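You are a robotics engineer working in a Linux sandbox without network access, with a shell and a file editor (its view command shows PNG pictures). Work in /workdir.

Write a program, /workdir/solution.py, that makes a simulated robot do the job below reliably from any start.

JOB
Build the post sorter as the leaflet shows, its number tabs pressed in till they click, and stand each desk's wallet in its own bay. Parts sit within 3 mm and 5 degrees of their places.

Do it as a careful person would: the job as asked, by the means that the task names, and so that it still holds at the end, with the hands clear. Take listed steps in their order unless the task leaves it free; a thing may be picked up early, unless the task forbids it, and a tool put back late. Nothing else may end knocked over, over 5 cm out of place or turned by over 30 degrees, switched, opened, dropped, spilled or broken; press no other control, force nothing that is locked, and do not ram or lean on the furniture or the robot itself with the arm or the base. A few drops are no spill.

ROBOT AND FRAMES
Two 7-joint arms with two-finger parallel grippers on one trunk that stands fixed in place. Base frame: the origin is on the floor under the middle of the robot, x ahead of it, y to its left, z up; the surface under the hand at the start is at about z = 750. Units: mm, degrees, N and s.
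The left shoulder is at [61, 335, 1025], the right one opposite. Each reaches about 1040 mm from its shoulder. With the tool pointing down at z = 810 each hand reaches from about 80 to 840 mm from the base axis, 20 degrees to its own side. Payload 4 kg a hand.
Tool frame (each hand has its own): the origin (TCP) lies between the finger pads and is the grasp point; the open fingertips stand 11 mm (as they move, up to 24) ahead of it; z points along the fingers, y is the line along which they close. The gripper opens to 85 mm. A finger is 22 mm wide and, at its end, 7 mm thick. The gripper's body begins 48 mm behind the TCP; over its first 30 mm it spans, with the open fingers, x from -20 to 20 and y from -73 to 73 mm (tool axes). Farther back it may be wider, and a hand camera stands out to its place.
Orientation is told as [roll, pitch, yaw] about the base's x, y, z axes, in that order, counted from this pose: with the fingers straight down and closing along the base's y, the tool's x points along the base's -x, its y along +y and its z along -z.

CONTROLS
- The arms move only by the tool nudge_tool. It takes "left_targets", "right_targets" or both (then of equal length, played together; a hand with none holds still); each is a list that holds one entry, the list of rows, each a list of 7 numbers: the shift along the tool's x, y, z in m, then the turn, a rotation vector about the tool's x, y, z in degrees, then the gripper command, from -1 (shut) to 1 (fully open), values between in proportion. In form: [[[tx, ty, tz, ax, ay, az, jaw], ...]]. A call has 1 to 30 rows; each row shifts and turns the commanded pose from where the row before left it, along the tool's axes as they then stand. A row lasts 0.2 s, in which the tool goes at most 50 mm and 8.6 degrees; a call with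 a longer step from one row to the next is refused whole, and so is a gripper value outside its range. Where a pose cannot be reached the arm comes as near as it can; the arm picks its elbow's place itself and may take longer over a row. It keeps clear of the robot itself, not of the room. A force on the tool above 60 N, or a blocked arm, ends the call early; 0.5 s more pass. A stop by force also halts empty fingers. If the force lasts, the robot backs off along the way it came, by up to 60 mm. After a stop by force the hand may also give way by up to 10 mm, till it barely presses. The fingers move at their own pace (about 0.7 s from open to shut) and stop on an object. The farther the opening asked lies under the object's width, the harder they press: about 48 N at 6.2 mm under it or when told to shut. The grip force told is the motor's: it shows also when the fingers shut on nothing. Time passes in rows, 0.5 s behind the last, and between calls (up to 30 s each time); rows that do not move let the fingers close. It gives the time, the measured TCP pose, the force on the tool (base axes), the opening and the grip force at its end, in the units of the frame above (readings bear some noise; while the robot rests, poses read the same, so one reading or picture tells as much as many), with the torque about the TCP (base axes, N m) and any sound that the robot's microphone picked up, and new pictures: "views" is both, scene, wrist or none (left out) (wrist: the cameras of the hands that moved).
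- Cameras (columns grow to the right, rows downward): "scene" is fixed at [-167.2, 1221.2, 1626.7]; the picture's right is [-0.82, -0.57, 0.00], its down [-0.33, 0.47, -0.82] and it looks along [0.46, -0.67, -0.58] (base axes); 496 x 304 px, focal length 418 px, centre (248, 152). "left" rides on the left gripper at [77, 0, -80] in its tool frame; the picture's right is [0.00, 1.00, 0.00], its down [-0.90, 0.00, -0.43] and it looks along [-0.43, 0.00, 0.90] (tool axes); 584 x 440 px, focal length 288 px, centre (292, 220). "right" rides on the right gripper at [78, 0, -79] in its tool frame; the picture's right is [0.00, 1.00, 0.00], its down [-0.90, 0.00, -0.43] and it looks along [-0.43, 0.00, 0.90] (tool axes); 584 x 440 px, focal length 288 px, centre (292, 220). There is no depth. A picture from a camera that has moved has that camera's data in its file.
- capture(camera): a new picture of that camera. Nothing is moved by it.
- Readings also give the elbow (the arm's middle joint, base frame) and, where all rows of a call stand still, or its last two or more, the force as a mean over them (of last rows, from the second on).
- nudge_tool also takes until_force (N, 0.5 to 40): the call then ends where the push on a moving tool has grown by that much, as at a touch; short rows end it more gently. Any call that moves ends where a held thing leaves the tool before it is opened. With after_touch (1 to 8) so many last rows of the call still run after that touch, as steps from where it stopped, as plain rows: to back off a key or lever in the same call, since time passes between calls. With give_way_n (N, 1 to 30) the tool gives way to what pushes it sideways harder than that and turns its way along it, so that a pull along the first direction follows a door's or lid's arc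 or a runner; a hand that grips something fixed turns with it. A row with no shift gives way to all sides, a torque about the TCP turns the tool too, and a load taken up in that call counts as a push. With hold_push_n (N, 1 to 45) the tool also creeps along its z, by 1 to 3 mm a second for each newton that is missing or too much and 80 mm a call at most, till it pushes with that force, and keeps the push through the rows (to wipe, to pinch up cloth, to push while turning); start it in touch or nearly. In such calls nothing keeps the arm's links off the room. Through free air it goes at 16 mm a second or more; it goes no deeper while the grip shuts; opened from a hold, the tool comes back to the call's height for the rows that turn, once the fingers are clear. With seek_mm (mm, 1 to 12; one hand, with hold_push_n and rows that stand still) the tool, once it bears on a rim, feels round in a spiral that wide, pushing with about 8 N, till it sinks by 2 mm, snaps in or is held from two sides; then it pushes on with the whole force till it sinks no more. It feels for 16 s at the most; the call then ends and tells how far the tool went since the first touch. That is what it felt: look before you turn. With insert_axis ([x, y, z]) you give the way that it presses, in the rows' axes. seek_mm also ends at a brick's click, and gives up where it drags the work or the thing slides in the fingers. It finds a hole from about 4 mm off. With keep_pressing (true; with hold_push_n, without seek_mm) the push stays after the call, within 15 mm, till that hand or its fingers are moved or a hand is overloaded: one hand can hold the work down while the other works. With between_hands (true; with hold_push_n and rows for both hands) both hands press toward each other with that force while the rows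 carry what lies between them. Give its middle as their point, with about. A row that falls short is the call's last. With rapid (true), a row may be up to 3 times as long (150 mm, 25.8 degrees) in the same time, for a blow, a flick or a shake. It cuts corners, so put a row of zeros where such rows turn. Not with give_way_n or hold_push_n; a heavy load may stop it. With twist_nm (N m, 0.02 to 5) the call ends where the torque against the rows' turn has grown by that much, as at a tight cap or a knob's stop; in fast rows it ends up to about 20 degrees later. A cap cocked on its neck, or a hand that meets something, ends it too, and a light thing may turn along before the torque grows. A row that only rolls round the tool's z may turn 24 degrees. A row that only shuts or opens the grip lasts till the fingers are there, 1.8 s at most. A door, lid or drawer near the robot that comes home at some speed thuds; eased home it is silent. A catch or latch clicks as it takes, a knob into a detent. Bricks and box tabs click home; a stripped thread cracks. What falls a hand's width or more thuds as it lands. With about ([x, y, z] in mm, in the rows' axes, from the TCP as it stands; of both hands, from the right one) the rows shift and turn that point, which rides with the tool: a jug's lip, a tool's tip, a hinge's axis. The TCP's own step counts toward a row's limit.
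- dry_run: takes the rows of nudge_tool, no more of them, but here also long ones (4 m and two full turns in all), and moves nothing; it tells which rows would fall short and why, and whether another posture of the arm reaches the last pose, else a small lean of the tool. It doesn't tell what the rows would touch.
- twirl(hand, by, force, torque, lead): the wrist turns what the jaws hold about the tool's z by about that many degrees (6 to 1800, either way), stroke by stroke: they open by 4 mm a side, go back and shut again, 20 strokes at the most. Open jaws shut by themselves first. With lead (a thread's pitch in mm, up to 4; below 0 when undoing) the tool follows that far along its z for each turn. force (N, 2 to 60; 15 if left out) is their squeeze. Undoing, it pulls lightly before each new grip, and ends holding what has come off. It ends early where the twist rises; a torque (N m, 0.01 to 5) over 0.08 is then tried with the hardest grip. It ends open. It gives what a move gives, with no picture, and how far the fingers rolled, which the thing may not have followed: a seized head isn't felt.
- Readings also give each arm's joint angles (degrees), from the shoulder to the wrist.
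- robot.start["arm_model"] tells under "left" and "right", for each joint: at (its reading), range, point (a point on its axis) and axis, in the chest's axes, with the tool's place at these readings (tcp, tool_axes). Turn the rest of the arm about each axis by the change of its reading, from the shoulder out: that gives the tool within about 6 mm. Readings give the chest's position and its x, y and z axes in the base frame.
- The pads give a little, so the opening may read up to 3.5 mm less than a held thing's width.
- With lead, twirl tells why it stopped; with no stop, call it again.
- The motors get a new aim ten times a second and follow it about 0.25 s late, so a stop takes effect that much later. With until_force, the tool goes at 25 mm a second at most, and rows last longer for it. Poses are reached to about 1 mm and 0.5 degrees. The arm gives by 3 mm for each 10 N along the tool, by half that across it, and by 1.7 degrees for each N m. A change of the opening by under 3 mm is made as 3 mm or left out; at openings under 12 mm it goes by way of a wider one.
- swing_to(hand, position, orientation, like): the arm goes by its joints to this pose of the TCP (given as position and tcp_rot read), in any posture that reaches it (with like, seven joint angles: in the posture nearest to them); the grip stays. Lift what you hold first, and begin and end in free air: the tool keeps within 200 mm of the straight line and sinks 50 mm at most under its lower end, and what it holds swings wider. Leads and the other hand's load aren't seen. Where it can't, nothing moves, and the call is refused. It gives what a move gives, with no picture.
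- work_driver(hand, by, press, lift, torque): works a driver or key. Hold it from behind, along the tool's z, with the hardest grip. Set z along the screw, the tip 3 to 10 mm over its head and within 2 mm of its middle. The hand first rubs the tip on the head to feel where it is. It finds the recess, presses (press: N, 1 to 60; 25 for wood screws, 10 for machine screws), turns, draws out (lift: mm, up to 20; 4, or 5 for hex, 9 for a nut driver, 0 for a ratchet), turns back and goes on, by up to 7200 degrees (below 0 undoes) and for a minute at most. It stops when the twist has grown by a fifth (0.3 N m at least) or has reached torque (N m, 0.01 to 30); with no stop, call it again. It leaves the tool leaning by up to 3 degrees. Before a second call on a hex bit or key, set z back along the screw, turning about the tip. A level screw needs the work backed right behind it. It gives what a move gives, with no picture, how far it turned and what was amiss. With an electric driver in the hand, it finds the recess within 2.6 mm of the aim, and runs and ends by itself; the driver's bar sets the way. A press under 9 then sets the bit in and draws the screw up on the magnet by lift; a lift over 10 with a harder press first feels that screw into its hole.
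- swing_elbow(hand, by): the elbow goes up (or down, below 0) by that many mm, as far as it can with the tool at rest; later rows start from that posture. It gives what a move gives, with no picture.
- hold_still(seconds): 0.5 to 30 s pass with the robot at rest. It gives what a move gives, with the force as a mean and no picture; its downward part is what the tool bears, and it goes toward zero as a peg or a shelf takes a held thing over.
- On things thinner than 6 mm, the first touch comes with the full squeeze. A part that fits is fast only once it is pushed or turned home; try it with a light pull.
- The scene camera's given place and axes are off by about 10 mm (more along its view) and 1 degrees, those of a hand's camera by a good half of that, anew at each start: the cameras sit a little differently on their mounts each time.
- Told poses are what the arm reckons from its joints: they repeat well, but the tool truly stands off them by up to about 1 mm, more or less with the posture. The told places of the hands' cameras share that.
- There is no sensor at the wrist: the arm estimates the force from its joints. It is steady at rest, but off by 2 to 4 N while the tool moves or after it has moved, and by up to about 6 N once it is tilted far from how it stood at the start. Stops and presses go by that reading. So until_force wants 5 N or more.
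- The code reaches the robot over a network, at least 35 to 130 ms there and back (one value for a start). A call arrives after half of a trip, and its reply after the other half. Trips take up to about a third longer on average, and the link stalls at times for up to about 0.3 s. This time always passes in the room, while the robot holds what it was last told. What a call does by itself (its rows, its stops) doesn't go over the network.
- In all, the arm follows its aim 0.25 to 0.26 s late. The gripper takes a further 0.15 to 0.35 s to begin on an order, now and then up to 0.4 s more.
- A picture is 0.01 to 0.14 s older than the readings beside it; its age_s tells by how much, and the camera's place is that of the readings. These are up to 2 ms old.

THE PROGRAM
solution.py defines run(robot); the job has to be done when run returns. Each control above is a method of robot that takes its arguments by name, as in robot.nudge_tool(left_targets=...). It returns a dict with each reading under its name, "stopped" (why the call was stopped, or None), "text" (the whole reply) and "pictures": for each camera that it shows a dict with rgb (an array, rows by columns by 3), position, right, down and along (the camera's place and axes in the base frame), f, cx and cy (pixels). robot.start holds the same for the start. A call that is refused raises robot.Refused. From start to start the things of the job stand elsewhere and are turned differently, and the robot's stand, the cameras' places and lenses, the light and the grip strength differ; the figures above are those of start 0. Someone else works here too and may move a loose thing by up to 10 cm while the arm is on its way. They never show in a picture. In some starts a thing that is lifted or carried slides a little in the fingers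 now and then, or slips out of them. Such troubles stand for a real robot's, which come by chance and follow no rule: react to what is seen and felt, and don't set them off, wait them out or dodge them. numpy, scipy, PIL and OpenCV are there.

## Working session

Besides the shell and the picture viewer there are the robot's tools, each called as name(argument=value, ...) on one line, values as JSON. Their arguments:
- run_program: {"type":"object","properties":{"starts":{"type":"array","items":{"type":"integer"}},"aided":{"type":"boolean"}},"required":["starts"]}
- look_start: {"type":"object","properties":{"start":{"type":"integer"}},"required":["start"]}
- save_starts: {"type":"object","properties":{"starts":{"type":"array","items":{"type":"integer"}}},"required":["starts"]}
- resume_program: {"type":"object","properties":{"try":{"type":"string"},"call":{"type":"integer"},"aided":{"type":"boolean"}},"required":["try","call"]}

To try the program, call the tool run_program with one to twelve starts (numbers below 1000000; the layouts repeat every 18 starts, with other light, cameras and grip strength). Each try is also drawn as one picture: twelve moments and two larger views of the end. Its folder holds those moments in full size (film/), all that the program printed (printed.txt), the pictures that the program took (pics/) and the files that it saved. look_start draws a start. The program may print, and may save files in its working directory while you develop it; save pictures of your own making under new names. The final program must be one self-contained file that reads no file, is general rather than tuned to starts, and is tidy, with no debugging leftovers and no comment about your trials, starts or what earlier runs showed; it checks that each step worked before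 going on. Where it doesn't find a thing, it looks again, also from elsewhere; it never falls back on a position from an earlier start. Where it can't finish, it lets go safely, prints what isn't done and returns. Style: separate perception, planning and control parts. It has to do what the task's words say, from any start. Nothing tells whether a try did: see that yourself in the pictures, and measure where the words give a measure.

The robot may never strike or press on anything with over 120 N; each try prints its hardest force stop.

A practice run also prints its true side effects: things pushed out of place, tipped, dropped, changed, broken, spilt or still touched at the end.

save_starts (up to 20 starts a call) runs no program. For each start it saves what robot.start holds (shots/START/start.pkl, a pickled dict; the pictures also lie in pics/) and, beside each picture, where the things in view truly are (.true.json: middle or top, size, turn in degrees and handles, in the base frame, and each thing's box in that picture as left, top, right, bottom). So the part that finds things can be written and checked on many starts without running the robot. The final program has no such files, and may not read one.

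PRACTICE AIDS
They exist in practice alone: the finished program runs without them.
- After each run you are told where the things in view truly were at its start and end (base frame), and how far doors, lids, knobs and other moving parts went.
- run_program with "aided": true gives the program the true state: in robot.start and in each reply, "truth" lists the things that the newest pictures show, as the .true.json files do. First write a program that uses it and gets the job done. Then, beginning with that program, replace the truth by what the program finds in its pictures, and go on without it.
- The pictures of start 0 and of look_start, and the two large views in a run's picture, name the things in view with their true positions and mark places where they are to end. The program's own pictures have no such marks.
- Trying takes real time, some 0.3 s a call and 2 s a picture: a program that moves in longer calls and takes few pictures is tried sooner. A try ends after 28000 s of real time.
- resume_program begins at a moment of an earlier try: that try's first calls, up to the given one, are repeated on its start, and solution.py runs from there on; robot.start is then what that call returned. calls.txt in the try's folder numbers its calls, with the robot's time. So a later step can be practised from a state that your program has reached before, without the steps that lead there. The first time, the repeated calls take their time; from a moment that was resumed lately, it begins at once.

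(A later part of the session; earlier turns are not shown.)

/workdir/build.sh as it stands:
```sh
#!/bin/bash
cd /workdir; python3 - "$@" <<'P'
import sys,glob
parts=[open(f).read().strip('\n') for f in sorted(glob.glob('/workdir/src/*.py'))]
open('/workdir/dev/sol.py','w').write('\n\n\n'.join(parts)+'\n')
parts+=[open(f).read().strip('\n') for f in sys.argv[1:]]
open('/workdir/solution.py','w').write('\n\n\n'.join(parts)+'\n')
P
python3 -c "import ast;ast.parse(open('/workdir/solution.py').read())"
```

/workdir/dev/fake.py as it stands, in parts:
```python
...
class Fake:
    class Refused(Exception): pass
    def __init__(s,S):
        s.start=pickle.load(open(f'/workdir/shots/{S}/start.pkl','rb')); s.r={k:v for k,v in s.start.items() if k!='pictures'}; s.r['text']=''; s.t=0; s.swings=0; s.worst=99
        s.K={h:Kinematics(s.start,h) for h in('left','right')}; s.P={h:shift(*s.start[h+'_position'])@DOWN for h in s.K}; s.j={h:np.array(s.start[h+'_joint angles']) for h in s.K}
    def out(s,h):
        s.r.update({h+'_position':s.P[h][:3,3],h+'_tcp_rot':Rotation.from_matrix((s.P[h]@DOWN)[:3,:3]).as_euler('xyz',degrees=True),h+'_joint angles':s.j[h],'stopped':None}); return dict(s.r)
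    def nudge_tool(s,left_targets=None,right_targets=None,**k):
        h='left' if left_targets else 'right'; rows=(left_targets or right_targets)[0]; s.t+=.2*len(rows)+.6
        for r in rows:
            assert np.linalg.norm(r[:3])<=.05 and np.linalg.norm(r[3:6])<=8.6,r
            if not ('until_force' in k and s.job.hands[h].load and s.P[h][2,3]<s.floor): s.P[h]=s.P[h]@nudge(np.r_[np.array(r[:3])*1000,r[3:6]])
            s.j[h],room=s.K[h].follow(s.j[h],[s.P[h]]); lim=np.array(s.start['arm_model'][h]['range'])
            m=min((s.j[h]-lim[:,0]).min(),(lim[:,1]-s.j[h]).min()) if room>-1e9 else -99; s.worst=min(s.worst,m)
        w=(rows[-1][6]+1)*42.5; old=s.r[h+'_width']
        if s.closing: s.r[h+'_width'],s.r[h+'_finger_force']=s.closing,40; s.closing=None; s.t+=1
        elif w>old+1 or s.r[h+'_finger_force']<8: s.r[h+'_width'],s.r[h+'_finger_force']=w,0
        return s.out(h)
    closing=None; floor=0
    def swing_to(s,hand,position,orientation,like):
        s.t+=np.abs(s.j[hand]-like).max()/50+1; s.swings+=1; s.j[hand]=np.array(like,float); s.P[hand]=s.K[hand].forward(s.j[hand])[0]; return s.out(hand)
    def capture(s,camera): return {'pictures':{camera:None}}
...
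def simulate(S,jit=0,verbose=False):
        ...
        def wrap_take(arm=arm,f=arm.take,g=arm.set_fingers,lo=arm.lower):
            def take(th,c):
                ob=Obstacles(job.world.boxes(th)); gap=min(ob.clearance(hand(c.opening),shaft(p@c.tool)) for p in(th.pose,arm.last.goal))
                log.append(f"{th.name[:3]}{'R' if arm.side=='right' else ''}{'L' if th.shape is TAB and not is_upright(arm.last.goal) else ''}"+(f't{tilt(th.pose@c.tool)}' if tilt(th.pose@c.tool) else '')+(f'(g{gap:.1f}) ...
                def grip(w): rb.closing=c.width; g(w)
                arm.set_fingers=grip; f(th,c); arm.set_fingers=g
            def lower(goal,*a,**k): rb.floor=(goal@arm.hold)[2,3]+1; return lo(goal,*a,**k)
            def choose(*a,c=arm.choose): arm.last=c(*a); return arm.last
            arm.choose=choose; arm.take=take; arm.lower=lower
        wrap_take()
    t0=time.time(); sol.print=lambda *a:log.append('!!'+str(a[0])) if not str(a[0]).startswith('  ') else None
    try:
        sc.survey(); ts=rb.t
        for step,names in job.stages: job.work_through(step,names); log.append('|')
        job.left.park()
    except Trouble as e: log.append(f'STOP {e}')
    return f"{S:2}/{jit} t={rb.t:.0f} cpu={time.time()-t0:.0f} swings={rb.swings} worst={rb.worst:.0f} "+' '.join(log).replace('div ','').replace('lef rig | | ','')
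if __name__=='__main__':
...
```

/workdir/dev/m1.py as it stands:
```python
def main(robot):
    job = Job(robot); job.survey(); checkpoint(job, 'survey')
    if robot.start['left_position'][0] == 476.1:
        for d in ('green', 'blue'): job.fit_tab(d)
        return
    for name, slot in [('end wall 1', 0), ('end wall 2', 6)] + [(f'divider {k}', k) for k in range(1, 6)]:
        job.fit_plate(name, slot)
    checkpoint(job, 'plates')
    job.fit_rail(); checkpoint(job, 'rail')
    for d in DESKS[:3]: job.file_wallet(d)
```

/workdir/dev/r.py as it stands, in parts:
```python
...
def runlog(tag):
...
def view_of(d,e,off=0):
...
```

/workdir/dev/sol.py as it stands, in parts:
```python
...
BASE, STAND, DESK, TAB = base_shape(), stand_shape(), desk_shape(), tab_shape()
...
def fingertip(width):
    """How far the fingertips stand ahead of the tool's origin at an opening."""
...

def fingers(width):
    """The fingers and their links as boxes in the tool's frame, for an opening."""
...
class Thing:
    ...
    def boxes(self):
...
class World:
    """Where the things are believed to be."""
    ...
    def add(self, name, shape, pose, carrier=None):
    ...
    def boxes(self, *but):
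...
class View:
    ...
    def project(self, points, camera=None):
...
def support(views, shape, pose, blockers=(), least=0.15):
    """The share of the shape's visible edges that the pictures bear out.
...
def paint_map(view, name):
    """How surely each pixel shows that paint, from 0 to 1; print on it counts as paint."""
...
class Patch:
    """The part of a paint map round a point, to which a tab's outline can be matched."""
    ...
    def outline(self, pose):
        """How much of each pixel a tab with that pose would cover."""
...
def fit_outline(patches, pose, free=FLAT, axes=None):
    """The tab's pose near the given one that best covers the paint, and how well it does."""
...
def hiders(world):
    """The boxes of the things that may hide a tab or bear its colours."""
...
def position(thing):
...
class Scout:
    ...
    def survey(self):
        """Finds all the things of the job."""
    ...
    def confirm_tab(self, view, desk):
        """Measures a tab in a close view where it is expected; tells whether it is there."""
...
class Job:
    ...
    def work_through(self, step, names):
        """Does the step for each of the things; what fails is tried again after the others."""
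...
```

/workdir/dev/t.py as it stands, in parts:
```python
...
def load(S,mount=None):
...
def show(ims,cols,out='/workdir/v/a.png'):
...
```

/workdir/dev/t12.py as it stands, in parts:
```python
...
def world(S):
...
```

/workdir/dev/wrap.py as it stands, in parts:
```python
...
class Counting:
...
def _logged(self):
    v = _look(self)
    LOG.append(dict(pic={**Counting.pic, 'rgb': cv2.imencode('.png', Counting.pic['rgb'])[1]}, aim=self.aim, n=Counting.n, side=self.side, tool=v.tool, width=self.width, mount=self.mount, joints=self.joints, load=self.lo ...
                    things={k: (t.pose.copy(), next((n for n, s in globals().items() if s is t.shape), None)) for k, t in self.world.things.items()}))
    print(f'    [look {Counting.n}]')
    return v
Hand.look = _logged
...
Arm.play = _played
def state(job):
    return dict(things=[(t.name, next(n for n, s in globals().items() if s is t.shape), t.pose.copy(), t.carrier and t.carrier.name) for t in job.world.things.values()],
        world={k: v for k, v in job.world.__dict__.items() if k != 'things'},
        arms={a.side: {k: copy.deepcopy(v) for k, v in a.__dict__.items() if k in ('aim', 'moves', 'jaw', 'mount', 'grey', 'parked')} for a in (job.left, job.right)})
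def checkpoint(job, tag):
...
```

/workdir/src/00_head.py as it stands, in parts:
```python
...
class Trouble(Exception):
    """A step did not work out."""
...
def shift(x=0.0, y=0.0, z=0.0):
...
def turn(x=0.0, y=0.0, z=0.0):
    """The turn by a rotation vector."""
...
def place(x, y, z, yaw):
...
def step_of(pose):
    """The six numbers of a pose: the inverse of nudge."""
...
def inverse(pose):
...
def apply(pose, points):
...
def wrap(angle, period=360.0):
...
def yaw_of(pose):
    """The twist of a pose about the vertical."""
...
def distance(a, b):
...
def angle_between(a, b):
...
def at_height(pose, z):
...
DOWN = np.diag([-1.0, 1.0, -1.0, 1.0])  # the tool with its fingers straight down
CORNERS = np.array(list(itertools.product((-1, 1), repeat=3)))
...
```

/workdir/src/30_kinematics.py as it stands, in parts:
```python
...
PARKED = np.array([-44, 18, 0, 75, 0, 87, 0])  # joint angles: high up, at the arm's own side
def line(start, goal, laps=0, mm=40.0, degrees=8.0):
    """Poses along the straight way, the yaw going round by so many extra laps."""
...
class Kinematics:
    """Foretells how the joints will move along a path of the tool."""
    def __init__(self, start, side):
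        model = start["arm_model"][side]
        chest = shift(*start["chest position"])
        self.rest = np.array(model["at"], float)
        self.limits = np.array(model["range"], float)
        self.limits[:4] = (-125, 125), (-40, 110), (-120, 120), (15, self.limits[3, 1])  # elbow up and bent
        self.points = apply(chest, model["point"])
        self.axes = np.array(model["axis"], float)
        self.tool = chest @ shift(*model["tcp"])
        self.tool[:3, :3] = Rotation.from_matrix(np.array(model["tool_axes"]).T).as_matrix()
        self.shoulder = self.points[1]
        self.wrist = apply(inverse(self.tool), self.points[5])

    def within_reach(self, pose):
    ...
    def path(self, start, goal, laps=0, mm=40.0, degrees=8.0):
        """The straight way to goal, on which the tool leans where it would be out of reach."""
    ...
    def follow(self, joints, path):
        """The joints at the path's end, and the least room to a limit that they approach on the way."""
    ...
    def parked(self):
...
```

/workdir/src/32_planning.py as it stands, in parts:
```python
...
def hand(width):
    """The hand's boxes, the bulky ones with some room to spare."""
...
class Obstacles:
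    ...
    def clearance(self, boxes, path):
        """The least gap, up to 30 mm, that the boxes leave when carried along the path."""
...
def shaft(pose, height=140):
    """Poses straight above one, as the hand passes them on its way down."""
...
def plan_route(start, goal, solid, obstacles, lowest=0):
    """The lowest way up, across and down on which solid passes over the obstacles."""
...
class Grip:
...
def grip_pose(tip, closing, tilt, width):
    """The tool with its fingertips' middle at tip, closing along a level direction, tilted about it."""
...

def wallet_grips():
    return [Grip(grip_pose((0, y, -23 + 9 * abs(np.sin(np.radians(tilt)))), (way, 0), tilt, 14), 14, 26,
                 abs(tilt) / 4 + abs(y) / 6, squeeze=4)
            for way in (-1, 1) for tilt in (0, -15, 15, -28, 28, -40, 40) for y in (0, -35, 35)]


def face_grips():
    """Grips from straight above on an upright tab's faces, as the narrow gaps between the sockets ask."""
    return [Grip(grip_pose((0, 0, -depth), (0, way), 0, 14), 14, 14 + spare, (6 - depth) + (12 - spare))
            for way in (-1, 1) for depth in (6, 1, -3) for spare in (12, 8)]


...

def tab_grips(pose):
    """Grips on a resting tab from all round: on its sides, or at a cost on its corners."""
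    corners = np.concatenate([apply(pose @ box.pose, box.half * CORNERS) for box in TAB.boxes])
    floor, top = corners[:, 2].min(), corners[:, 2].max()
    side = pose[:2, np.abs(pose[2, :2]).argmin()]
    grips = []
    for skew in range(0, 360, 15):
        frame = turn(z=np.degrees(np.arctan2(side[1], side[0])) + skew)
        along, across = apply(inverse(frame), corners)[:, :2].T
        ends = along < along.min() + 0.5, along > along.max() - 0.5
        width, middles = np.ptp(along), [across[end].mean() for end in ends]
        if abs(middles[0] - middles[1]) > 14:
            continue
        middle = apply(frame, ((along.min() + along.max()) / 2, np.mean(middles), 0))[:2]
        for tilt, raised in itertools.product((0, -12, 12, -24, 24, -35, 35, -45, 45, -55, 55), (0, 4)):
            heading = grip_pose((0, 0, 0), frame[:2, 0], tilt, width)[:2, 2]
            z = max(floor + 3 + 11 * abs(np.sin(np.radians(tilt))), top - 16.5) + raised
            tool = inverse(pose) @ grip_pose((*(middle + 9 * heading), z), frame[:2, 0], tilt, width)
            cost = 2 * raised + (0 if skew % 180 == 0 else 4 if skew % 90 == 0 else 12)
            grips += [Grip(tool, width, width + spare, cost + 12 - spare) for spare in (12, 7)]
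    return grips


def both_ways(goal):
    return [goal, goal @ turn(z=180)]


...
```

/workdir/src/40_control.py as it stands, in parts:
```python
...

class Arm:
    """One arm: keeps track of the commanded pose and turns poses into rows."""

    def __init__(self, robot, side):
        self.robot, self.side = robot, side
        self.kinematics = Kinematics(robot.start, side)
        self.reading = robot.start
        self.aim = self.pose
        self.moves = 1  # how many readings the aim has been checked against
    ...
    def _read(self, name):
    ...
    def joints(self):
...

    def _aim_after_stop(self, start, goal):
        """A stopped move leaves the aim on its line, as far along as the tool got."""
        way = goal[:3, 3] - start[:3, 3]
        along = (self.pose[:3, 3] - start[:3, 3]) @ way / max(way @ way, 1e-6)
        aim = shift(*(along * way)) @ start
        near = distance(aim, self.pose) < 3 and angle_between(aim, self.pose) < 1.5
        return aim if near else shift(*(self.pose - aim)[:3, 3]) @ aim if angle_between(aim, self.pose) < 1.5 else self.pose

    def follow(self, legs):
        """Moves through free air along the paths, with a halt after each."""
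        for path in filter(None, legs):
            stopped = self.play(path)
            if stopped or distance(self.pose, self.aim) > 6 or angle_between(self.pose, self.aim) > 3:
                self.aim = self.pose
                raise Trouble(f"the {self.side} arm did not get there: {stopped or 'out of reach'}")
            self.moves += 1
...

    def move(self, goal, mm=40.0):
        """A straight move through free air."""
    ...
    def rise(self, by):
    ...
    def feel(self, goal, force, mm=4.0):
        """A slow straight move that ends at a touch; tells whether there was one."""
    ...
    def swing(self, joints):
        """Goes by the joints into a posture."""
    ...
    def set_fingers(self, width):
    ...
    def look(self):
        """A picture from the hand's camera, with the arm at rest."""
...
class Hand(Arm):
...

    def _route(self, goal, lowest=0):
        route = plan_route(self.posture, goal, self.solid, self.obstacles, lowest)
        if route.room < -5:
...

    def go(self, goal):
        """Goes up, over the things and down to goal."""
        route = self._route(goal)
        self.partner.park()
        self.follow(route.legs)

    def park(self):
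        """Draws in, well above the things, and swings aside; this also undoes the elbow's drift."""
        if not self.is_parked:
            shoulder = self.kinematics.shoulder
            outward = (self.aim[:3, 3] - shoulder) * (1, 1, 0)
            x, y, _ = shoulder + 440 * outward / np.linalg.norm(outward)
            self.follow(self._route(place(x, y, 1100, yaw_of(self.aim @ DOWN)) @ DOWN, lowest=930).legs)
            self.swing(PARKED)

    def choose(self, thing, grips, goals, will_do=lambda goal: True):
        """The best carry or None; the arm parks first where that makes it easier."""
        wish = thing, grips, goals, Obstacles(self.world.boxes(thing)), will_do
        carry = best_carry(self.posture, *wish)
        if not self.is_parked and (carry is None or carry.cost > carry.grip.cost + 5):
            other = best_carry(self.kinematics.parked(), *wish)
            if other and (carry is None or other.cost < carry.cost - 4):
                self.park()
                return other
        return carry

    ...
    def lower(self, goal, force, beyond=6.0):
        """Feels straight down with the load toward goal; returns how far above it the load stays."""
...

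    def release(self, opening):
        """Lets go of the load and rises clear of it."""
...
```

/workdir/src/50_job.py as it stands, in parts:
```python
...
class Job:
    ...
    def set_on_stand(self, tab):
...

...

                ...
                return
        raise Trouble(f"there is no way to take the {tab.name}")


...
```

```bash
cd /workdir && python3 - <<'P'
p='src/32_planning.py'; s=open(p).read()
s=s.replace('''def both_ways(goal):''','''def touches(tab):
    """Poses in which the shut fingertips bear on top of a tab, each with a cost."""
    middle = np.r_[tab.pose[:2, 3], tab_corners(tab.pose)[:, 2].max()]
    tips = np.array([(x, y, fingertip(0)) for x in (-11, 11) for y in (-6.5, 6.5)])
    for yaw, roll, tilt in itertools.product(range(0, 360, 15), (0, -9, 9, -18, 18), (0, -4, 4, -10, 10)):
        turned = turn(z=yaw) @ DOWN @ turn(roll, tilt)
        corners = apply(turned, tips)
        lowest = corners[corners[:, 2] < corners[:, 2].min() + 0.3].mean(0)
        for aside in (0, -6, 6):
            yield shift(*middle - lowest) @ turned @ shift(aside), (abs(roll) + abs(tilt) + abs(aside)) / 3


def plan_drag(start, tab, world):
    """A way to slide a cornered tab under the fingertips to where it can be gripped.

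    Returns the tool's pose on the tab and the shift, or None.
    """
    obstacles, desk = Obstacles(world.boxes(tab)), world["desk"].pose
    grips = [grip for grip in tab_grips(tab.pose) if grip.cost == 0 and (tab.pose @ grip.tool)[2, 2] < -0.95]

    def strides(heading, count):
        return [shift(*apply(turn(z=heading), (12 * k, 0, 0))) for k in range(count + 1)]

    @functools.cache
    def strides_to_room(heading):
        """How many strides that way bring the tab into the open; 0 where something is in its way."""
        least = min(obstacles.clearance(TAB.boxes, [shift(z=5) @ tab.pose]), 3) - 0.2
        for count, stride in enumerate(strides(heading, 22)):
            pose = stride @ tab.pose
            if (obstacles.clearance(TAB.boxes, [shift(z=5) @ pose]) < least
                    or apply(inverse(desk), pose[:3, 3])[0] < 40):
                break
            if count > 1 and any(start.kinematics.within_reach(pose @ grip.tool) and
                                 obstacles.clearance(hand(grip.opening + 10), [pose @ grip.tool]) > 4
                                 for grip in grips):
                return count
        return 0

    options = []
    for tool, cost in touches(tab):
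        if start.kinematics.within_reach(tool) and obstacles.clearance(hand(0), [tool]) > 0:
            for heading in filter(strides_to_room, range(0, 360, 10)):
                way = strides(heading, strides_to_room(heading))
                gap = obstacles.clearance(hand(0), [stride @ tool for stride in way[::2] + way[-1:]])
                if gap > 0 and start.kinematics.within_reach(way[-1] @ tool):
                    options.append((cost + 3 * max(6 - gap, 0) + len(way) / 4, tool, way[-1]))
    for _, tool, way in sorted(options, key=lambda option: option[0])[:60]:
        if obstacles.clearance(hand(0), shaft(tool) + shaft(way @ tool)) > 0:
            there = plan_route(start, tool, hand(0), obstacles)
            if min(there.room, start.kinematics.follow(there.end.joints, line(tool, way @ tool))[1]) > 5:
                return tool, way
    return None


def both_ways(goal):''')
s=s.replace('''def tab_grips(pose):''','''def tab_corners(pose):
    return np.concatenate([apply(pose @ box.pose, box.half * CORNERS) for box in TAB.boxes])


def tab_grips(pose):''').replace('''    corners = np.concatenate([apply(pose @ box.pose, box.half * CORNERS) for box in TAB.boxes])
    floor''','''    corners = tab_corners(pose)
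    floor''')
open(p,'w').write(s)
P
./build.sh; cd dev; cat > t22.py <<'P'
from t import *
WS=pickle.load(open('/workdir/data/worlds.pkl','rb'))
for S,d in((0,'purple'),(2,'red'),(3,'orange'),(9,'red'),(13,'green'),(14,'yellow'),(15,'purple'),(17,'yellow'),(6,'blue'),(10,'red'),(1,'purple')):
    w=WS[S]; tab=w[d+' tab']; st=pickle.load(open(f'/workdir/shots/{S}/start.pkl','rb'))
    if S==6: tab.pose=place(*tab.pose[:2,3],757,20)@turn(x=90)
    ob=Obstacles(w.boxes(tab)); out=''
    for side in('left','right'):
        t0=time.time(); K=Kinematics(st,side); r=plan_drag(K.parked(),tab,w)
        if r: T,way=r; out+=f' | {side} yaw {yaw_of(T@DOWN):.0f} lean {np.degrees(np.arccos(-T[2,2])):.0f} way {way[:2,3].round()} gap {ob.clearance(hand(0),line(T,way@T,mm=5)):.1f}'
        out+=f' ({time.time()-t0:.0f}s)'
    print(S,d,tab.pose[:2,3].round(),out)
P
OMP_NUM_THREADS=1 python3 t22.py
```

```text
0 purple [ 508. -206.]  (1s) | right yaw -90 lean 4 way [168.   0.] gap 6.1 (2s)
2 red [490.   2.]  | left yaw -75 lean 4 way [201.  35.] gap 5.3 (1s) | right yaw -90 lean 4 way [-96.   0.] gap 3.3 (1s)
3 orange [ 612. -118.]  (1s) (1s)
9 red [723. -94.]  (0s) (1s)
13 green [ 465. -266.]  | left yaw -90 lean 10 way [-35.   6.] gap 5.8 (1s) | right yaw -105 lean 4 way [-35.   6.] gap 5.5 (2s)
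14 yellow [ 555. -175.]  | left yaw -120 lean 4 way [-84.   0.] gap 3.8 (1s) | right yaw -90 lean 4 way [-84.   0.] gap 5.2 (2s)
15 purple [ 617. -213.]  (0s) | right yaw -90 lean 4 way [56. 21.] gap 3.3 (1s)
17 yellow [576.  23.]  | left yaw -15 lean 0 way [-47.   8.] gap 1.3 (1s) | right yaw -15 lean 0 way [-47.   8.] gap 1.3 (1s)
6 blue [ 519. -171.]  (1s) | right yaw -90 lean 4 way [142.  25.] gap 4.3 (1s)
10 red [ 608. -130.]  (1s) | right yaw -90 lean 4 way [21. 12.] gap 6.8 (2s)
1 purple [ 626. -101.]  | left yaw 0 lean 0 way [-120.    0.] gap 8.4 (1s) | right yaw 0 lean 0 way [-120.    0.] gap 8.4 (4s)
```

```bash
cd /workdir && python3 - <<'P'
p='src/32_planning.py'; s=open(p).read()
a=s.index('def wallet_grips'); b=s.index('def face_grips')
s=s[:a]+'''def wallet_grips():
    return [Grip(grip_pose((0, y, 9 * abs(np.sin(np.radians(tilt))) - depth), (way, 0), tilt, 14), 14, 26,
                 abs(tilt) / 4 + abs(y) / 6 + cost, squeeze=4)
            for way in (-1, 1) for tilt in (0, -15, 15, -28, 28, -40, 40) for y in (0, -35, 35)
            for depth, cost in ((23, 0), (16.5, 4))]


'''+s[b:]
open(p,'w').write(s)
p='src/40_control.py'; s=open(p).read()
s=s.replace('''    def release(self''','''    def drag(self, thing, tool, way):
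        """From just above: bears on a thing with the shut fingertips and slides it over the desk."""
        self.move(at_height(tool, self.aim[2, 3]))
        if not self.feel(shift(z=-5) @ tool, 8) or abs(self.pose[2, 3] - tool[2, 3]) > 3:
            self.rise(50)
            raise Trouble(f"the fingertips did not come down on the {thing.name}")
        start = self.pose
        self.feel(way @ self.aim, 25, mm=5)
        thing.pose = shift(*(self.pose - start)[:2, 3]) @ thing.pose
        self.rise(50)

    def release(self''')
open(p,'w').write(s)
p='src/50_job.py'; s=open(p).read()
s=s.replace('''        raise Trouble(f"there is no way to take the {tab.name}")
''','''        self.draw_out(tab)

    def draw_out(self, tab):
        """Slides a tab out of a corner that is too tight for the open fingers."""
        desk = tab.name.split()[0]
        for arm in (self.right, self.left):
            if drag := plan_drag(arm.kinematics.parked(), tab, self.world):
                arm.park()
                arm.set_fingers(0)
                arm.go(shift(z=50) @ drag[0])
                if not self.scout.confirm_tab(arm.look(), desk):
                    raise Trouble(f"the {tab.name} is not where it was")
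                arm.drag(tab, *drag)
                print("  after drag", self.scout.confirm_tab(arm.look(), desk))
                return
        raise Trouble(f"there is no way to take the {tab.name}")
''')
open(p,'w').write(s)
p='dev/fake.py'; s=open(p).read()
s=s.replace("            arm.choose=choose;","            def drag(th,tool,way): log.append(f'{th.name[:3]}DRAG{arm.side[0]}{np.linalg.norm(way[:3,3]):.0f}'); arm.move(tool); arm.move(way@tool); th.pose=way@th.pose; arm.rise(50)\n            arm.drag=drag; arm.choose=choose;")
s=s.replace("s.worst=min(s.worst,m)","s.where=(h,s.P[h][:3,3].round(),s.j[h].round()) if m<s.worst else s.where; s.worst=min(s.worst,m)").replace("closing=None; floor=0","closing=None; floor=0; where=None").replace("worst={rb.worst:.0f} ","worst={rb.worst:.0f} {rb.where if rb.worst<3 else ''}")
s=s.replace("except Trouble as e: log.append(f'STOP {e}')","except Trouble as e: log.append(f'STOP {e} {job.left.aim[:3].round(1).tolist()} {job.left.joints.round()}')")
open(p,'w').write(s)
P
./build.sh && cd dev && time OMP_NUM_THREADS=1 python3 fake.py 0 0 2 3 6 9 12 13 14 15 17 | cut -c1-520
```

```text
 0/0 t=853 cpu=18 swings=8 worst=-99 ('left', array([327., -47., 830.]), array([ -5.,  51., -56., 125., -96.,  -6., -18.]))rai | redLt12(g2.4) redt45 red oraLt12 orat45 ora yelLt12 yelt35 yel greRt35 gre blut45 blu purDRAGr120 purt45 pur | red ora yel gre blu pur |
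 2/0 t=941 cpu=31 swings=7 worst=4 rai | redDRAGr96 redt35 red oraLt12 orat45 ora yelLt35 !!yellow tab: the left arm finds no way to [ 417.   82. 1100.] greLt24 gret35 gre bluLt24 blut35 blu purL purt45 pur yelt35 yel | red ora yel gre blu pur |
 3/0 t=869 cpu=20 swings=7 worst=10 rai | redt35 red !!orange tab: there is no way to take the orange tab yelt35 yel greLt12 gret35 gre bluL blut35 blu purL purt35 pur oraDRAGr108 oraL orat35 ora | red ora yel gre blu pur |
 6/0 t=69 cpu=1 swings=1 worst=21 STOP the left arm finds no way to [ 366.  649. 1100.] [[-0.0, 1.0, -0.0, 283.0], [1.0, 0.0, 0.2, 564.3], [0.2, 0.0, -1.0, 1051.7]] [ 40. -13.  66. 111.  24.  71. -72.]
 9/0 t=935 cpu=22 swings=8 worst=3 ('left', array([420.,  10., 789.]), array([  62.,   54.,  -14.,  122.,  -79.,  -65., -172.]))rai | !!red tab: there is no way to take the red tab oraRt35 ora yelL yelt35 yel gret35 gre bluL blut35 blu purLt12 purt35 pur redDRAGr204 redL redt35(g2.4) red | red ora yel gre blu pur |
12/0 t=799 cpu=13 swings=7 worst=7 rai | redt35(g1.8) red orat35[c8] ora yelLt12 yelt35 yel greRt45 gre blu purt35 pur | red orat15(g2.3)[c8] yel gret15(g2.3)[c8] blu pur |
13/0 t=851 cpu=17 swings=6 worst=6 rai | redt35 red oraL orat35 ora yelt35 yel greDRAGr60 greL gret35 gre bluL blut35 blu purt35(g0.6)[c8] pur | red orat15(g2.3)[c8] yel gre blu pur |
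14/0 t=911 cpu=21 swings=8 worst=8 rai | redt35(g0.6)[c8] red oraL orat35 ora yelDRAGr84 yelL yelt35 yel gret35(g2.4)[c13] gre blut35 blu purRt35 pur | red ora yel gre blu pur |
15/0 t=927 cpu=20 swings=10 worst=3 ('left', array([ 437.,  108., 1100.]), array([  -8.,   54., -109.,   75.,   57.,  114.,   14.]))rai | redRt35 red oraLt12 orat35 ora yelL yelt35 yel greLt12 gret35 gre bluL blut35 blu purDRAGr60 purRL purt35 pur | red ora yel gre blu pur |
17/0 t=831 cpu=14 swings=6 worst=12 rai | redt35 red orat35 ora yelDRAGr48 yelL yelt35 yel greLt12 gret35 gre blut35 blu purL purt35 pur | redt15(g2.3)[c8] orat15(g2.3)[c8] yel gret15(g2.3)[c8] blu purt15(g2.3)[c8] |
real	1m28.735s
user	2m39.274s
sys	0m1.862s
```

```bash
cd /workdir && python3 - <<'P'
p='src/30_kinematics.py'; s=open(p).read()
s=s.replace('''(15, self.limits[3, 1])  # elbow up and bent
''','''(15, self.limits[3, 1])  # elbow up and bent
        self.limits[5, 0] = 5  # the wrist bent too
''')
open(p,'w').write(s)
p='src/40_control.py'; s=open(p).read()
a=s.index('    def _route('); b=s.index('    def choose(')
s=s[:a]+'''    def go(self, goal):
        """Goes up, over the things and down to goal."""
        route = plan_route(self.posture, goal, self.solid, self.obstacles)
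        if route.room < -5:
            raise Trouble(f"the {self.side} arm finds no way to {np.round(goal[:3, 3])}")
        self.partner.park()
        self.follow(route.legs)

    def park(self):
        """Rises well above the things and swings aside; this also undoes the elbow's drift."""
        if self.is_parked:
            return
        if self.aim[2, 3] < SWING_HEIGHT - 30:
            outward = (self.aim[:3, 3] - self.kinematics.shoulder) * (1, 1, 0)
            inner = shift(*(440 / np.linalg.norm(outward) - 1) * outward) @ self.aim
            goals = [self.aim, *(place(*pose[:3, 3], yaw_of(pose @ DOWN)) @ DOWN for pose in (self.aim, inner))]
            routes = [plan_route(self.posture, at_height(goal, SWING_HEIGHT), self.solid, self.obstacles, 930)
                      for goal in goals]
            self.follow(max(routes, key=lambda route: min(route.room, 12)).legs or [self.lift_path()])
        self.swing(PARKED)

    def lift_path(self):
        return self.kinematics.path(self.aim, at_height(self.aim, SWING_HEIGHT))

'''+s[b:]
s=s.replace('''class Arm:''','''SWING_HEIGHT = 1070.0  # from where a move by the joints stays clear of the desk's things


class Arm:''')
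a=s.index('    def _aim_after_stop'); b=s.index('    def follow(self, legs):')
s=s[:a]+'''    def _aim_after_stop(self, start, goal):
        """A stopped move leaves the aim on its line, as far along as the tool got."""
        way = goal[:3, 3] - start[:3, 3]
        along = (self.pose[:3, 3] - start[:3, 3]) @ way / max(way @ way, 1e-6)
        aim = shift(*(along * way)) @ start
        aim[:3, :3] = min((start, goal), key=lambda pose: angle_between(pose, self.pose))[:3, :3]
        if distance(aim, self.pose) > 3:
            aim[:3, 3] = self.pose[:3, 3]
        return aim if angle_between(aim, self.pose) < 1.5 else self.pose

'''+s[b:]
open(p,'w').write(s)

p='dev/wrap.py'; s=open(p).read()
s=s.replace("    print(f'    [look {Counting.n}]')\n","")
s=s.replace("def state(job):",'''def r1(a): return np.round(np.array(a, float), 1).tolist()
def trace(cls, name, fmt, before=lambda *a, **k: None):
    f = getattr(cls, name)
    def g(*a, **k):
        b = before(*a, **k); r = f(*a, **k); print(f'  {Counting.n} {name}', fmt(r, b, *a, **k)); return r
    setattr(cls, name, g)
def sound(arm): return [l for l in arm.reading['text'].split('\\n') if 'sound' in l.lower() or 'click' in l.lower()]
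def dstep(a, b): return r1(step_of(inverse(a) @ b))
def force(arm): return r1(arm._read('wrist_force'))
trace(Hand, 'take', lambda r, b, s, th, g: f'{th.name} {s.side} tilt {np.degrees(np.arccos(-s.pose[2,2])):.0f} w {s.width:.1f}/{g.width:.1f} cost {g.cost:.0f} off {dstep(g.tool, s.hold)} t={s.reading["time"]:.0f}')
trace(Hand, 'lower', lambda r, b, s, goal, *a, **k: f'above {r:.1f} err {dstep(goal, s.load.pose)} F {force(s)} {sound(s)}')
trace(Hand, 'drag', lambda r, b, s, th, tool, way: f'{th.name} {r1(way[:2,3])} {s.side}')
trace(Scout, 'confirm', lambda r, b, s, v, th, *a: f'{th.name} {r} {dstep(b, th.pose)} sup {support([v], th.shape, th.pose, s.world.boxes(th)):.2f}', lambda s, v, th, *a: th.pose)
trace(Scout, 'confirm_tab', lambda r, b, s, v, d: f'{d} {r} {dstep(b, s.world[d + " tab"].pose)}', lambda s, v, d: s.world[d + ' tab'].pose)
trace(Scout, 'measure_hold', lambda r, b, s, arm, v: dstep(inverse(b), inverse(arm.hold)), lambda s, arm, v: arm.hold)
trace(Scout, 'refind', lambda r, b, s, th: f'{th.name} {dstep(b, th.pose)}', lambda s, th: th.pose)
trace(Arm, 'swing', lambda r, b, s, j: f'{s.side} {r1(s.joints - j)}')
def state(job):''').replace("('aim', 'moves', 'jaw', 'mount', 'grey', 'parked')","('aim', 'moves', 'jaw', 'mount', 'grey')")
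open(p,'w').write(s)
open('dev/m1.py','w').write('''def main(robot):
    job = Job(robot); job.scout.survey(); checkpoint(job, 'survey')
    job.work_through(job.fit_tab, ['blue tab']); checkpoint(job, 'blue')
    job.draw_out(job.world['purple tab'])
''')
P
./build.sh dev/wrap.py dev/m1.py && cd dev && time OMP_NUM_THREADS=1 python3 fake.py 0 0 2 6 9 | cut -c1-520
```

```text
 0/0 t=864 cpu=23 swings=8 worst=4 rai | redLt12(g2.4) redt45 red oraLt12 orat45 ora yelLt12 yelt45 yel greRt35 gre blut45 blu purDRAGr120 purt45 pur | red ora yel gre blu pur |
 2/0 t=933 cpu=33 swings=6 worst=5 rai | redDRAGr96 redt35(g1.0) red oraLt24 orat45 ora yelLt35 yelt35 yel greLt24 gret35 gre bluLt24 blut45 blu purL purt45 pur | red ora yel gre blu pur |
 6/0 t=926 cpu=40 swings=8 worst=5 rai | redLt12 redt45 red orat35 ora yelLt24 yelt45 yel gret35 gre bluDRAGr132 bluL blut45 blu purLt24 purt45 pur | red ora yel gre blu pur |
 9/0 t=923 cpu=19 swings=8 worst=6 rai | !!red tab: there is no way to take the red tab oraRt35 ora yelL yelt35 yel gret45 gre bluL blut35 blu purLt12 purt35 pur redDRAGr204 redL redt35(g2.4) red | red ora yel gre blu pur |
real	1m3.708s
user	1m52.441s
sys	0m2.407s
```

run_program(starts=[0])

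```text
start 0: the program ran to its end; ended at 288 s after 114 calls; force stops 0; side effects: none; picture: runs/016_start0/film.png
truly, at the start (base frame, mm): sorter base middle [463.0, 272.0, 766.0], turned -96.0 degrees; bay divider middle [543.0, 659.0, 809.0], turned -109.0 degrees; end wall middle [532.0, 628.0, 809.0], turned -109.0 degrees; bay divider middle [521.0, 597.0, 809.0], turned -109.0 degrees; bay divider middle [510.0, 566.0, 809.0], turned -109.0 degrees; end wall middle [500.0, 534.0, 809.0], turned -109.0 degrees; bay divider middle [489.0, 503.0, 809.0], turned -109.0 degrees; bay divider middle [478.0, 472.0, 809.0], turned -109.0 degrees; comb rail middle [305.0, 543.0, 763.0], turned -91.0 degrees; red post wallet middle [518.0, -39.0, 811.0], turned -93.0 degrees; orange post wallet middle [514.0, -115.0, 811.0], turned -93.0 degrees; yellow post wallet middle [525.0, 75.0, 811.0], turned -93.0 degrees; green post wallet middle [516.0, -77.0, 811.0], turned -93.0 degrees; blue post wallet middle [522.0, 37.0, 811.0], turned -93.0 degrees; purple post wallet middle [520.0, -1.0, 811.0], turned -93.0 degrees; red number tab middle [435.0, -204.0, 757.0], turned -156.0 degrees
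truly, at the end (base frame, mm): sorter base middle [463.0, 272.0, 766.0], turned -96.0 degrees; bay divider middle [543.0, 659.0, 809.0], turned -109.0 degrees; end wall middle [532.0, 628.0, 809.0], turned -109.0 degrees; bay divider middle [521.0, 597.0, 809.0], turned -109.0 degrees; bay divider middle [510.0, 566.0, 809.0], turned -109.0 degrees; end wall middle [500.0, 534.0, 809.0], turned -109.0 degrees; bay divider middle [489.0, 503.0, 809.0], turned -109.0 degrees; bay divider middle [478.0, 472.0, 809.0], turned -109.0 degrees; comb rail middle [305.0, 543.0, 763.0], turned -91.0 degrees; red post wallet middle [518.0, -39.0, 811.0], turned -93.0 degrees; orange post wallet middle [514.0, -115.0, 811.0], turned -93.0 degrees; yellow post wallet middle [525.0, 75.0, 811.0], turned -93.0 degrees; green post wallet middle [516.0, -77.0, 811.0], turned -93.0 degrees; blue post wallet middle [522.0, 37.0, 811.0], turned -93.0 degrees; purple post wallet middle [520.0, -1.0, 811.0], turned -93.0 degrees; red number tab middle [435.0, -204.0, 757.0], turned -156.0 degrees
[-0.3, -0.1, -0.5, 0.1, 0.2, -0.1, -0.3]
  69 confirm_tab blue False [0.0, 0.0, 0.0, 0.0, 0.0, 0.0]
blue tab: the blue tab is not where it was
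  72 confirm_tab red False [0.0, 0.0, 0.0, 0.0, 0.0, 0.0]
  72 confirm_tab orange True [0.5, 0.0, 0.5, -0.0, 1.9, 0.0]
  72 confirm_tab yellow False [0.0, 0.0, 0.0, 0.0, 0.0, 0.0]
  72 confirm_tab green True [0.2, 0.0, 0.1, 0.0, 0.5, 0.0]
  72 confirm_tab blue True [0.0, 0.0, 0.0, 0.0, 0.0, 0.0]
  72 confirm_tab purple False [0.0, 0.0, 0.0, 0.0, 0.0, 0.0]
  76 confirm_tab blue True [0.3, 0.0, -0.3, 0.0, -0.1, -0.0]
  78 take blue tab left tilt 45 w 34.0/34.0 cost 13 off [-0.7, 0.0, -0.2, 0.0, 0.0, 0.0] t=150
  83 lower above -0.0 err [-0.5, 0.3, -0.0, -0.0, 0.1, -0.1] F [0.3, -1.0, 2.8] []
  89 confirm_tab blue False [0.0, 0.0, 0.0, 0.0, 0.0, 0.0]
blue tab: the blue tab is not where it was
  93 confirm_tab red True [0.1, 0.0, -0.2, 0.0, 0.3, 0.0]
  93 confirm_tab orange True [0.1, 0.0, -0.2, -0.0, -0.5, -0.0]
  93 confirm_tab yellow True [-0.3, 0.0, -0.3, 0.0, 0.5, 0.0]
  93 confirm_tab green True [0.2, 0.0, -0.1, 0.0, -0.3, -0.0]
  93 confirm_tab blue True [0.0, 0.0, 0.0, 0.0, -0.0, 0.0]
  93 confirm_tab purple False [0.0, 0.0, 0.0, 0.0, 0.0, 0.0]
  96 swing left [-1.2, 0.0, -1.4, 0.0, 0.2, -0.1, 0.0]
  101 confirm_tab blue False [0.0, 0.0, 0.0, 0.0, 0.0, 0.0]
blue tab: the blue tab is not where it was
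  104 swing right [1.8, 0.0, 2.9, -0.1, -1.1, 0.2, 0.9]
  107 confirm_tab red True [-0.1, 0.0, -0.3, 0.0, -0.1, -0.0]
  107 confirm_tab orange True [-0.2, 0.0, 0.1, 0.0, -0.3, -0.0]
  107 confirm_tab yellow True [0.3, 0.0, 0.2, 0.0, 0.3, 0.0]
  107 confirm_tab green True [-0.0, 0.0, -0.0, 0.0, -0.2, -0.0]
  107 confirm_tab blue True [-0.0, -0.0, 0.0, 0.0, -0.0, 0.0]
  107 confirm_tab purple False [0.0, 0.0, 0.0, 0.0, 0.0, 0.0]
  109 swing left [-0.3, 0.0, -0.3, 0.1, 0.0, -0.1, 0.0]
  114 confirm_tab blue False [0.0, 0.0, 0.0, 0.0, 0.0, 0.0]
blue tab: the blue tab is not where it was
Traceback (most recent call last):
  File "solution.py", line 1811, in run
    try: main(Counting(robot))
         ~~~~^^^^^^^^^^^^^^^^^
  File "solution.py", line 1818, in main
    job.work_through(job.fit_tab, ['blue tab']); checkpoint(job, 'blue')
    ~~~~~~~~~~~~~~~~^^^^^^^^^^^^^^^^^^^^^^^^^^^
  File "solution.py", line 1612, in work_through
    raise Trouble(f"{ROUNDS} tries did not do for: {', '.join(names)}")
<run_path>.Trouble: 4 tries did not do for: blue tab

real 386 calls 114 {'nudge_tool': 209, 'swing_to': 29, 'capture': 13}
```

```bash
cd /workdir/dev && python3 r.py 016 3 1.1 tab 69 76 89 93 101 114
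```

```text
(no output)
```

View /workdir/v/a.png

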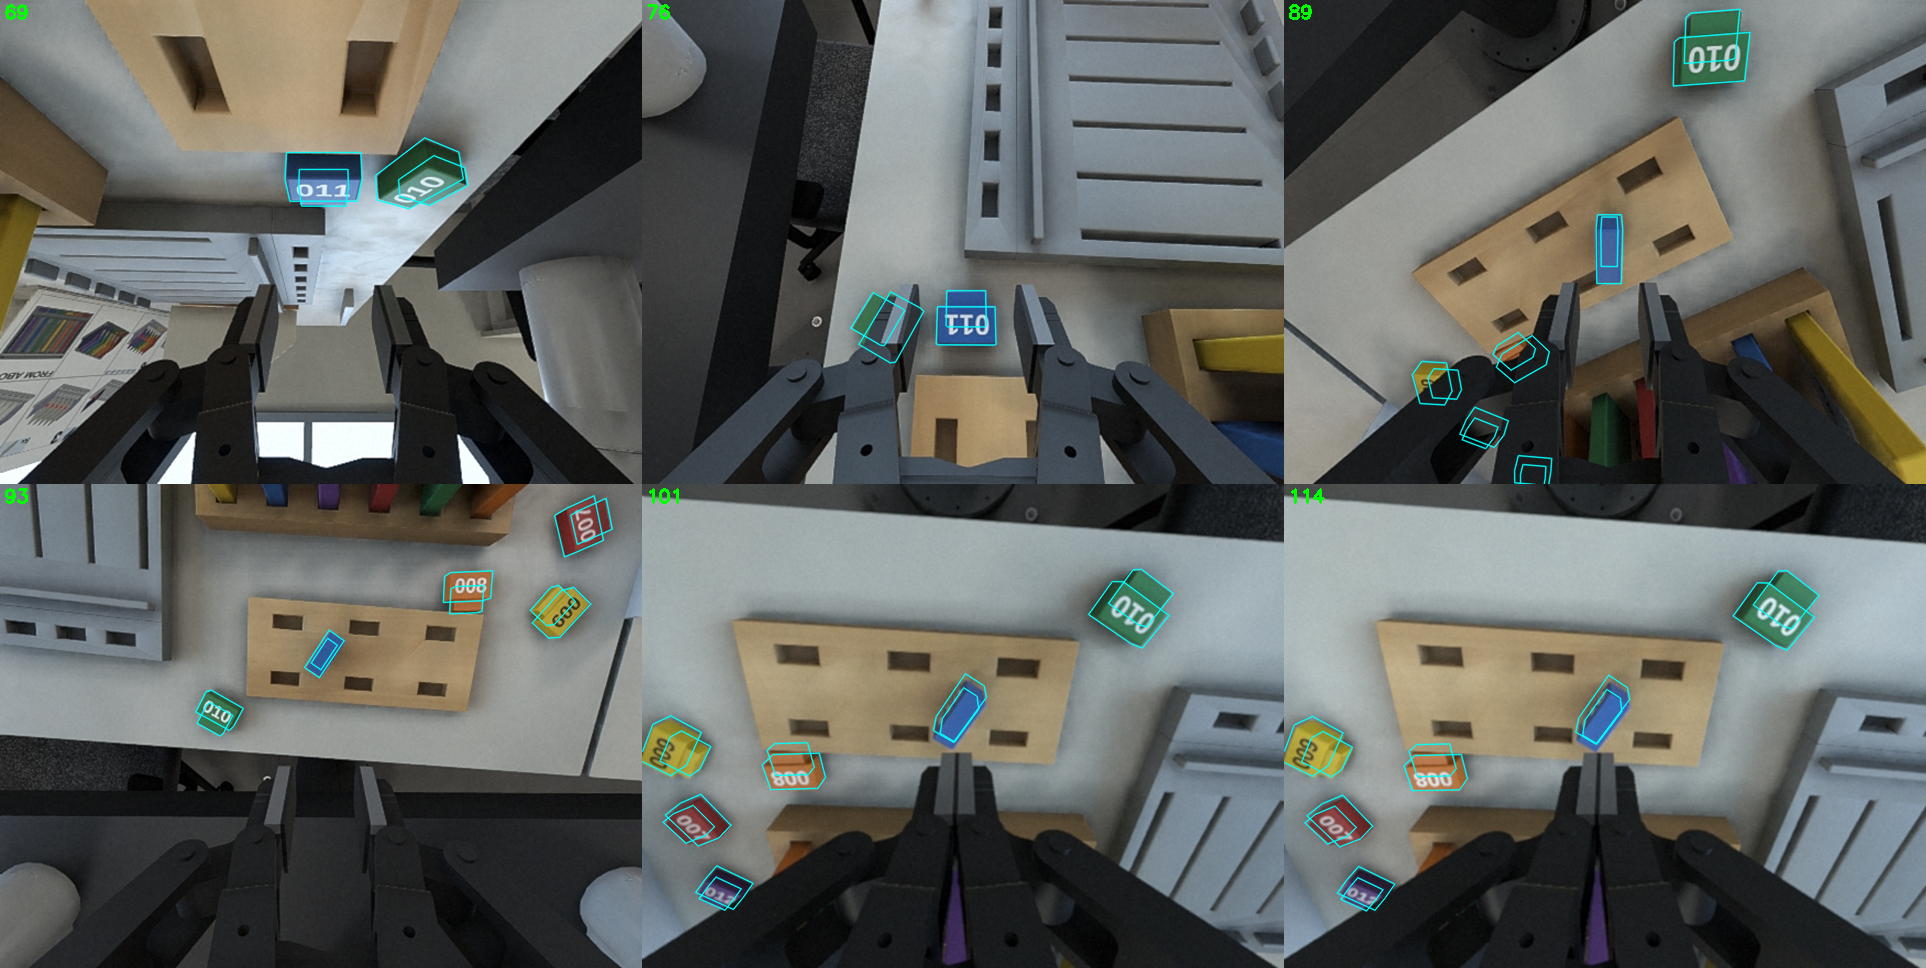

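```bash
cd /workdir/dev && cat > t23.py <<'P'
from r import *
d,LOG,C=runlog('016'); L={e['n']:e for e in LOG}; ims=[]
def world_of(v):
    w=World()
    for k,(s,p) in v.things.items(): w.add(k,s,p)
    return w
if __name__=='__main__':
  for n,desk in((69,'blue'),(89,'blue'),(93,'blue'),(101,'blue'),(72,'red'),(72,'yellow'),(107,'purple'),(101,'purple')):
    v=view_of(d,L[n]); w=world_of(v); tab=w[desk+' tab']; pm=paint_map(v,desk)
    patch=Patch(v,pm,position(tab),hiders(w)); pose,ov=fit_outline([patch],tab.pose)
    u=v.project(position(tab)).astype(int); hsv=cv2.cvtColor(np.float32((v.rgb+1)/v.grey),cv2.COLOR_RGB2HSV)
    print(n,desk,position(tab).round(1),'up',tab.pose[2,2].round(2),'ov',round(ov,2),round(distance(pose,tab.pose),1),len(patch.pixels),'hsv',hsv[min(u[1],439),min(u[0],583)].round(2),v.grey.round())
    m=np.zeros(pm.shape+(3,),np.uint8); m[...,1]=pm*255; px=patch.pixels.astype(int); m[px[:,1],px[:,0],2]=patch.outline(pose)*255; m[px[:,1],px[:,0],0]=90
    both=[np.pad(x,((200,200),(200,200),(0,0)))[u[1]+140:u[1]+260,u[0]+140:u[0]+260] for x in(v.raw[...,::-1],m)]
    ims.append(cv2.resize(np.vstack(both),None,fx=1.9,fy=1.9))
  show(ims,8)
P
python3 t23.py
```

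```text
69 blue [324.7 101.7 757. ] up 0.0 ov 0.51 1.7 3128 hsv [216.28   0.56   0.79] [116. 126. 132.]
89 blue [331.9   6.  783.5] up 1.0 ov 0.79 0.4 2051 hsv [218.96   0.5    1.17] [116. 126. 132.]
93 blue [331.9   6.  783.5] up 1.0 ov 0.8 1.0 4357 hsv [216.27   0.62   1.15] [116. 126. 132.]
101 blue [331.6   5.  773.5] up -1.0 ov 0.77 7.7 1831 hsv [217.21   0.56   1.15] [117. 133. 145.]
72 red [ 432.2 -200.4  757. ] up 0.0 ov 0.0 0.0 0 hsv [29.05  0.2   1.13] [116. 126. 132.]
72 yellow [ 365.9 -197.4  757. ] up 0.0 ov 0.0 0.0 0 hsv [35.35  0.2   0.97] [116. 126. 132.]
107 purple [ 508.7 -205.2  757. ] up 0.0 ov 0.0 0.0 0 hsv [209.4    0.09   1.22] [116. 126. 132.]
101 purple [ 508.7 -205.2  757. ] up 0.0 ov 0.0 0.0 12 hsv [281.24   0.42   0.45] [117. 133. 145.]
```

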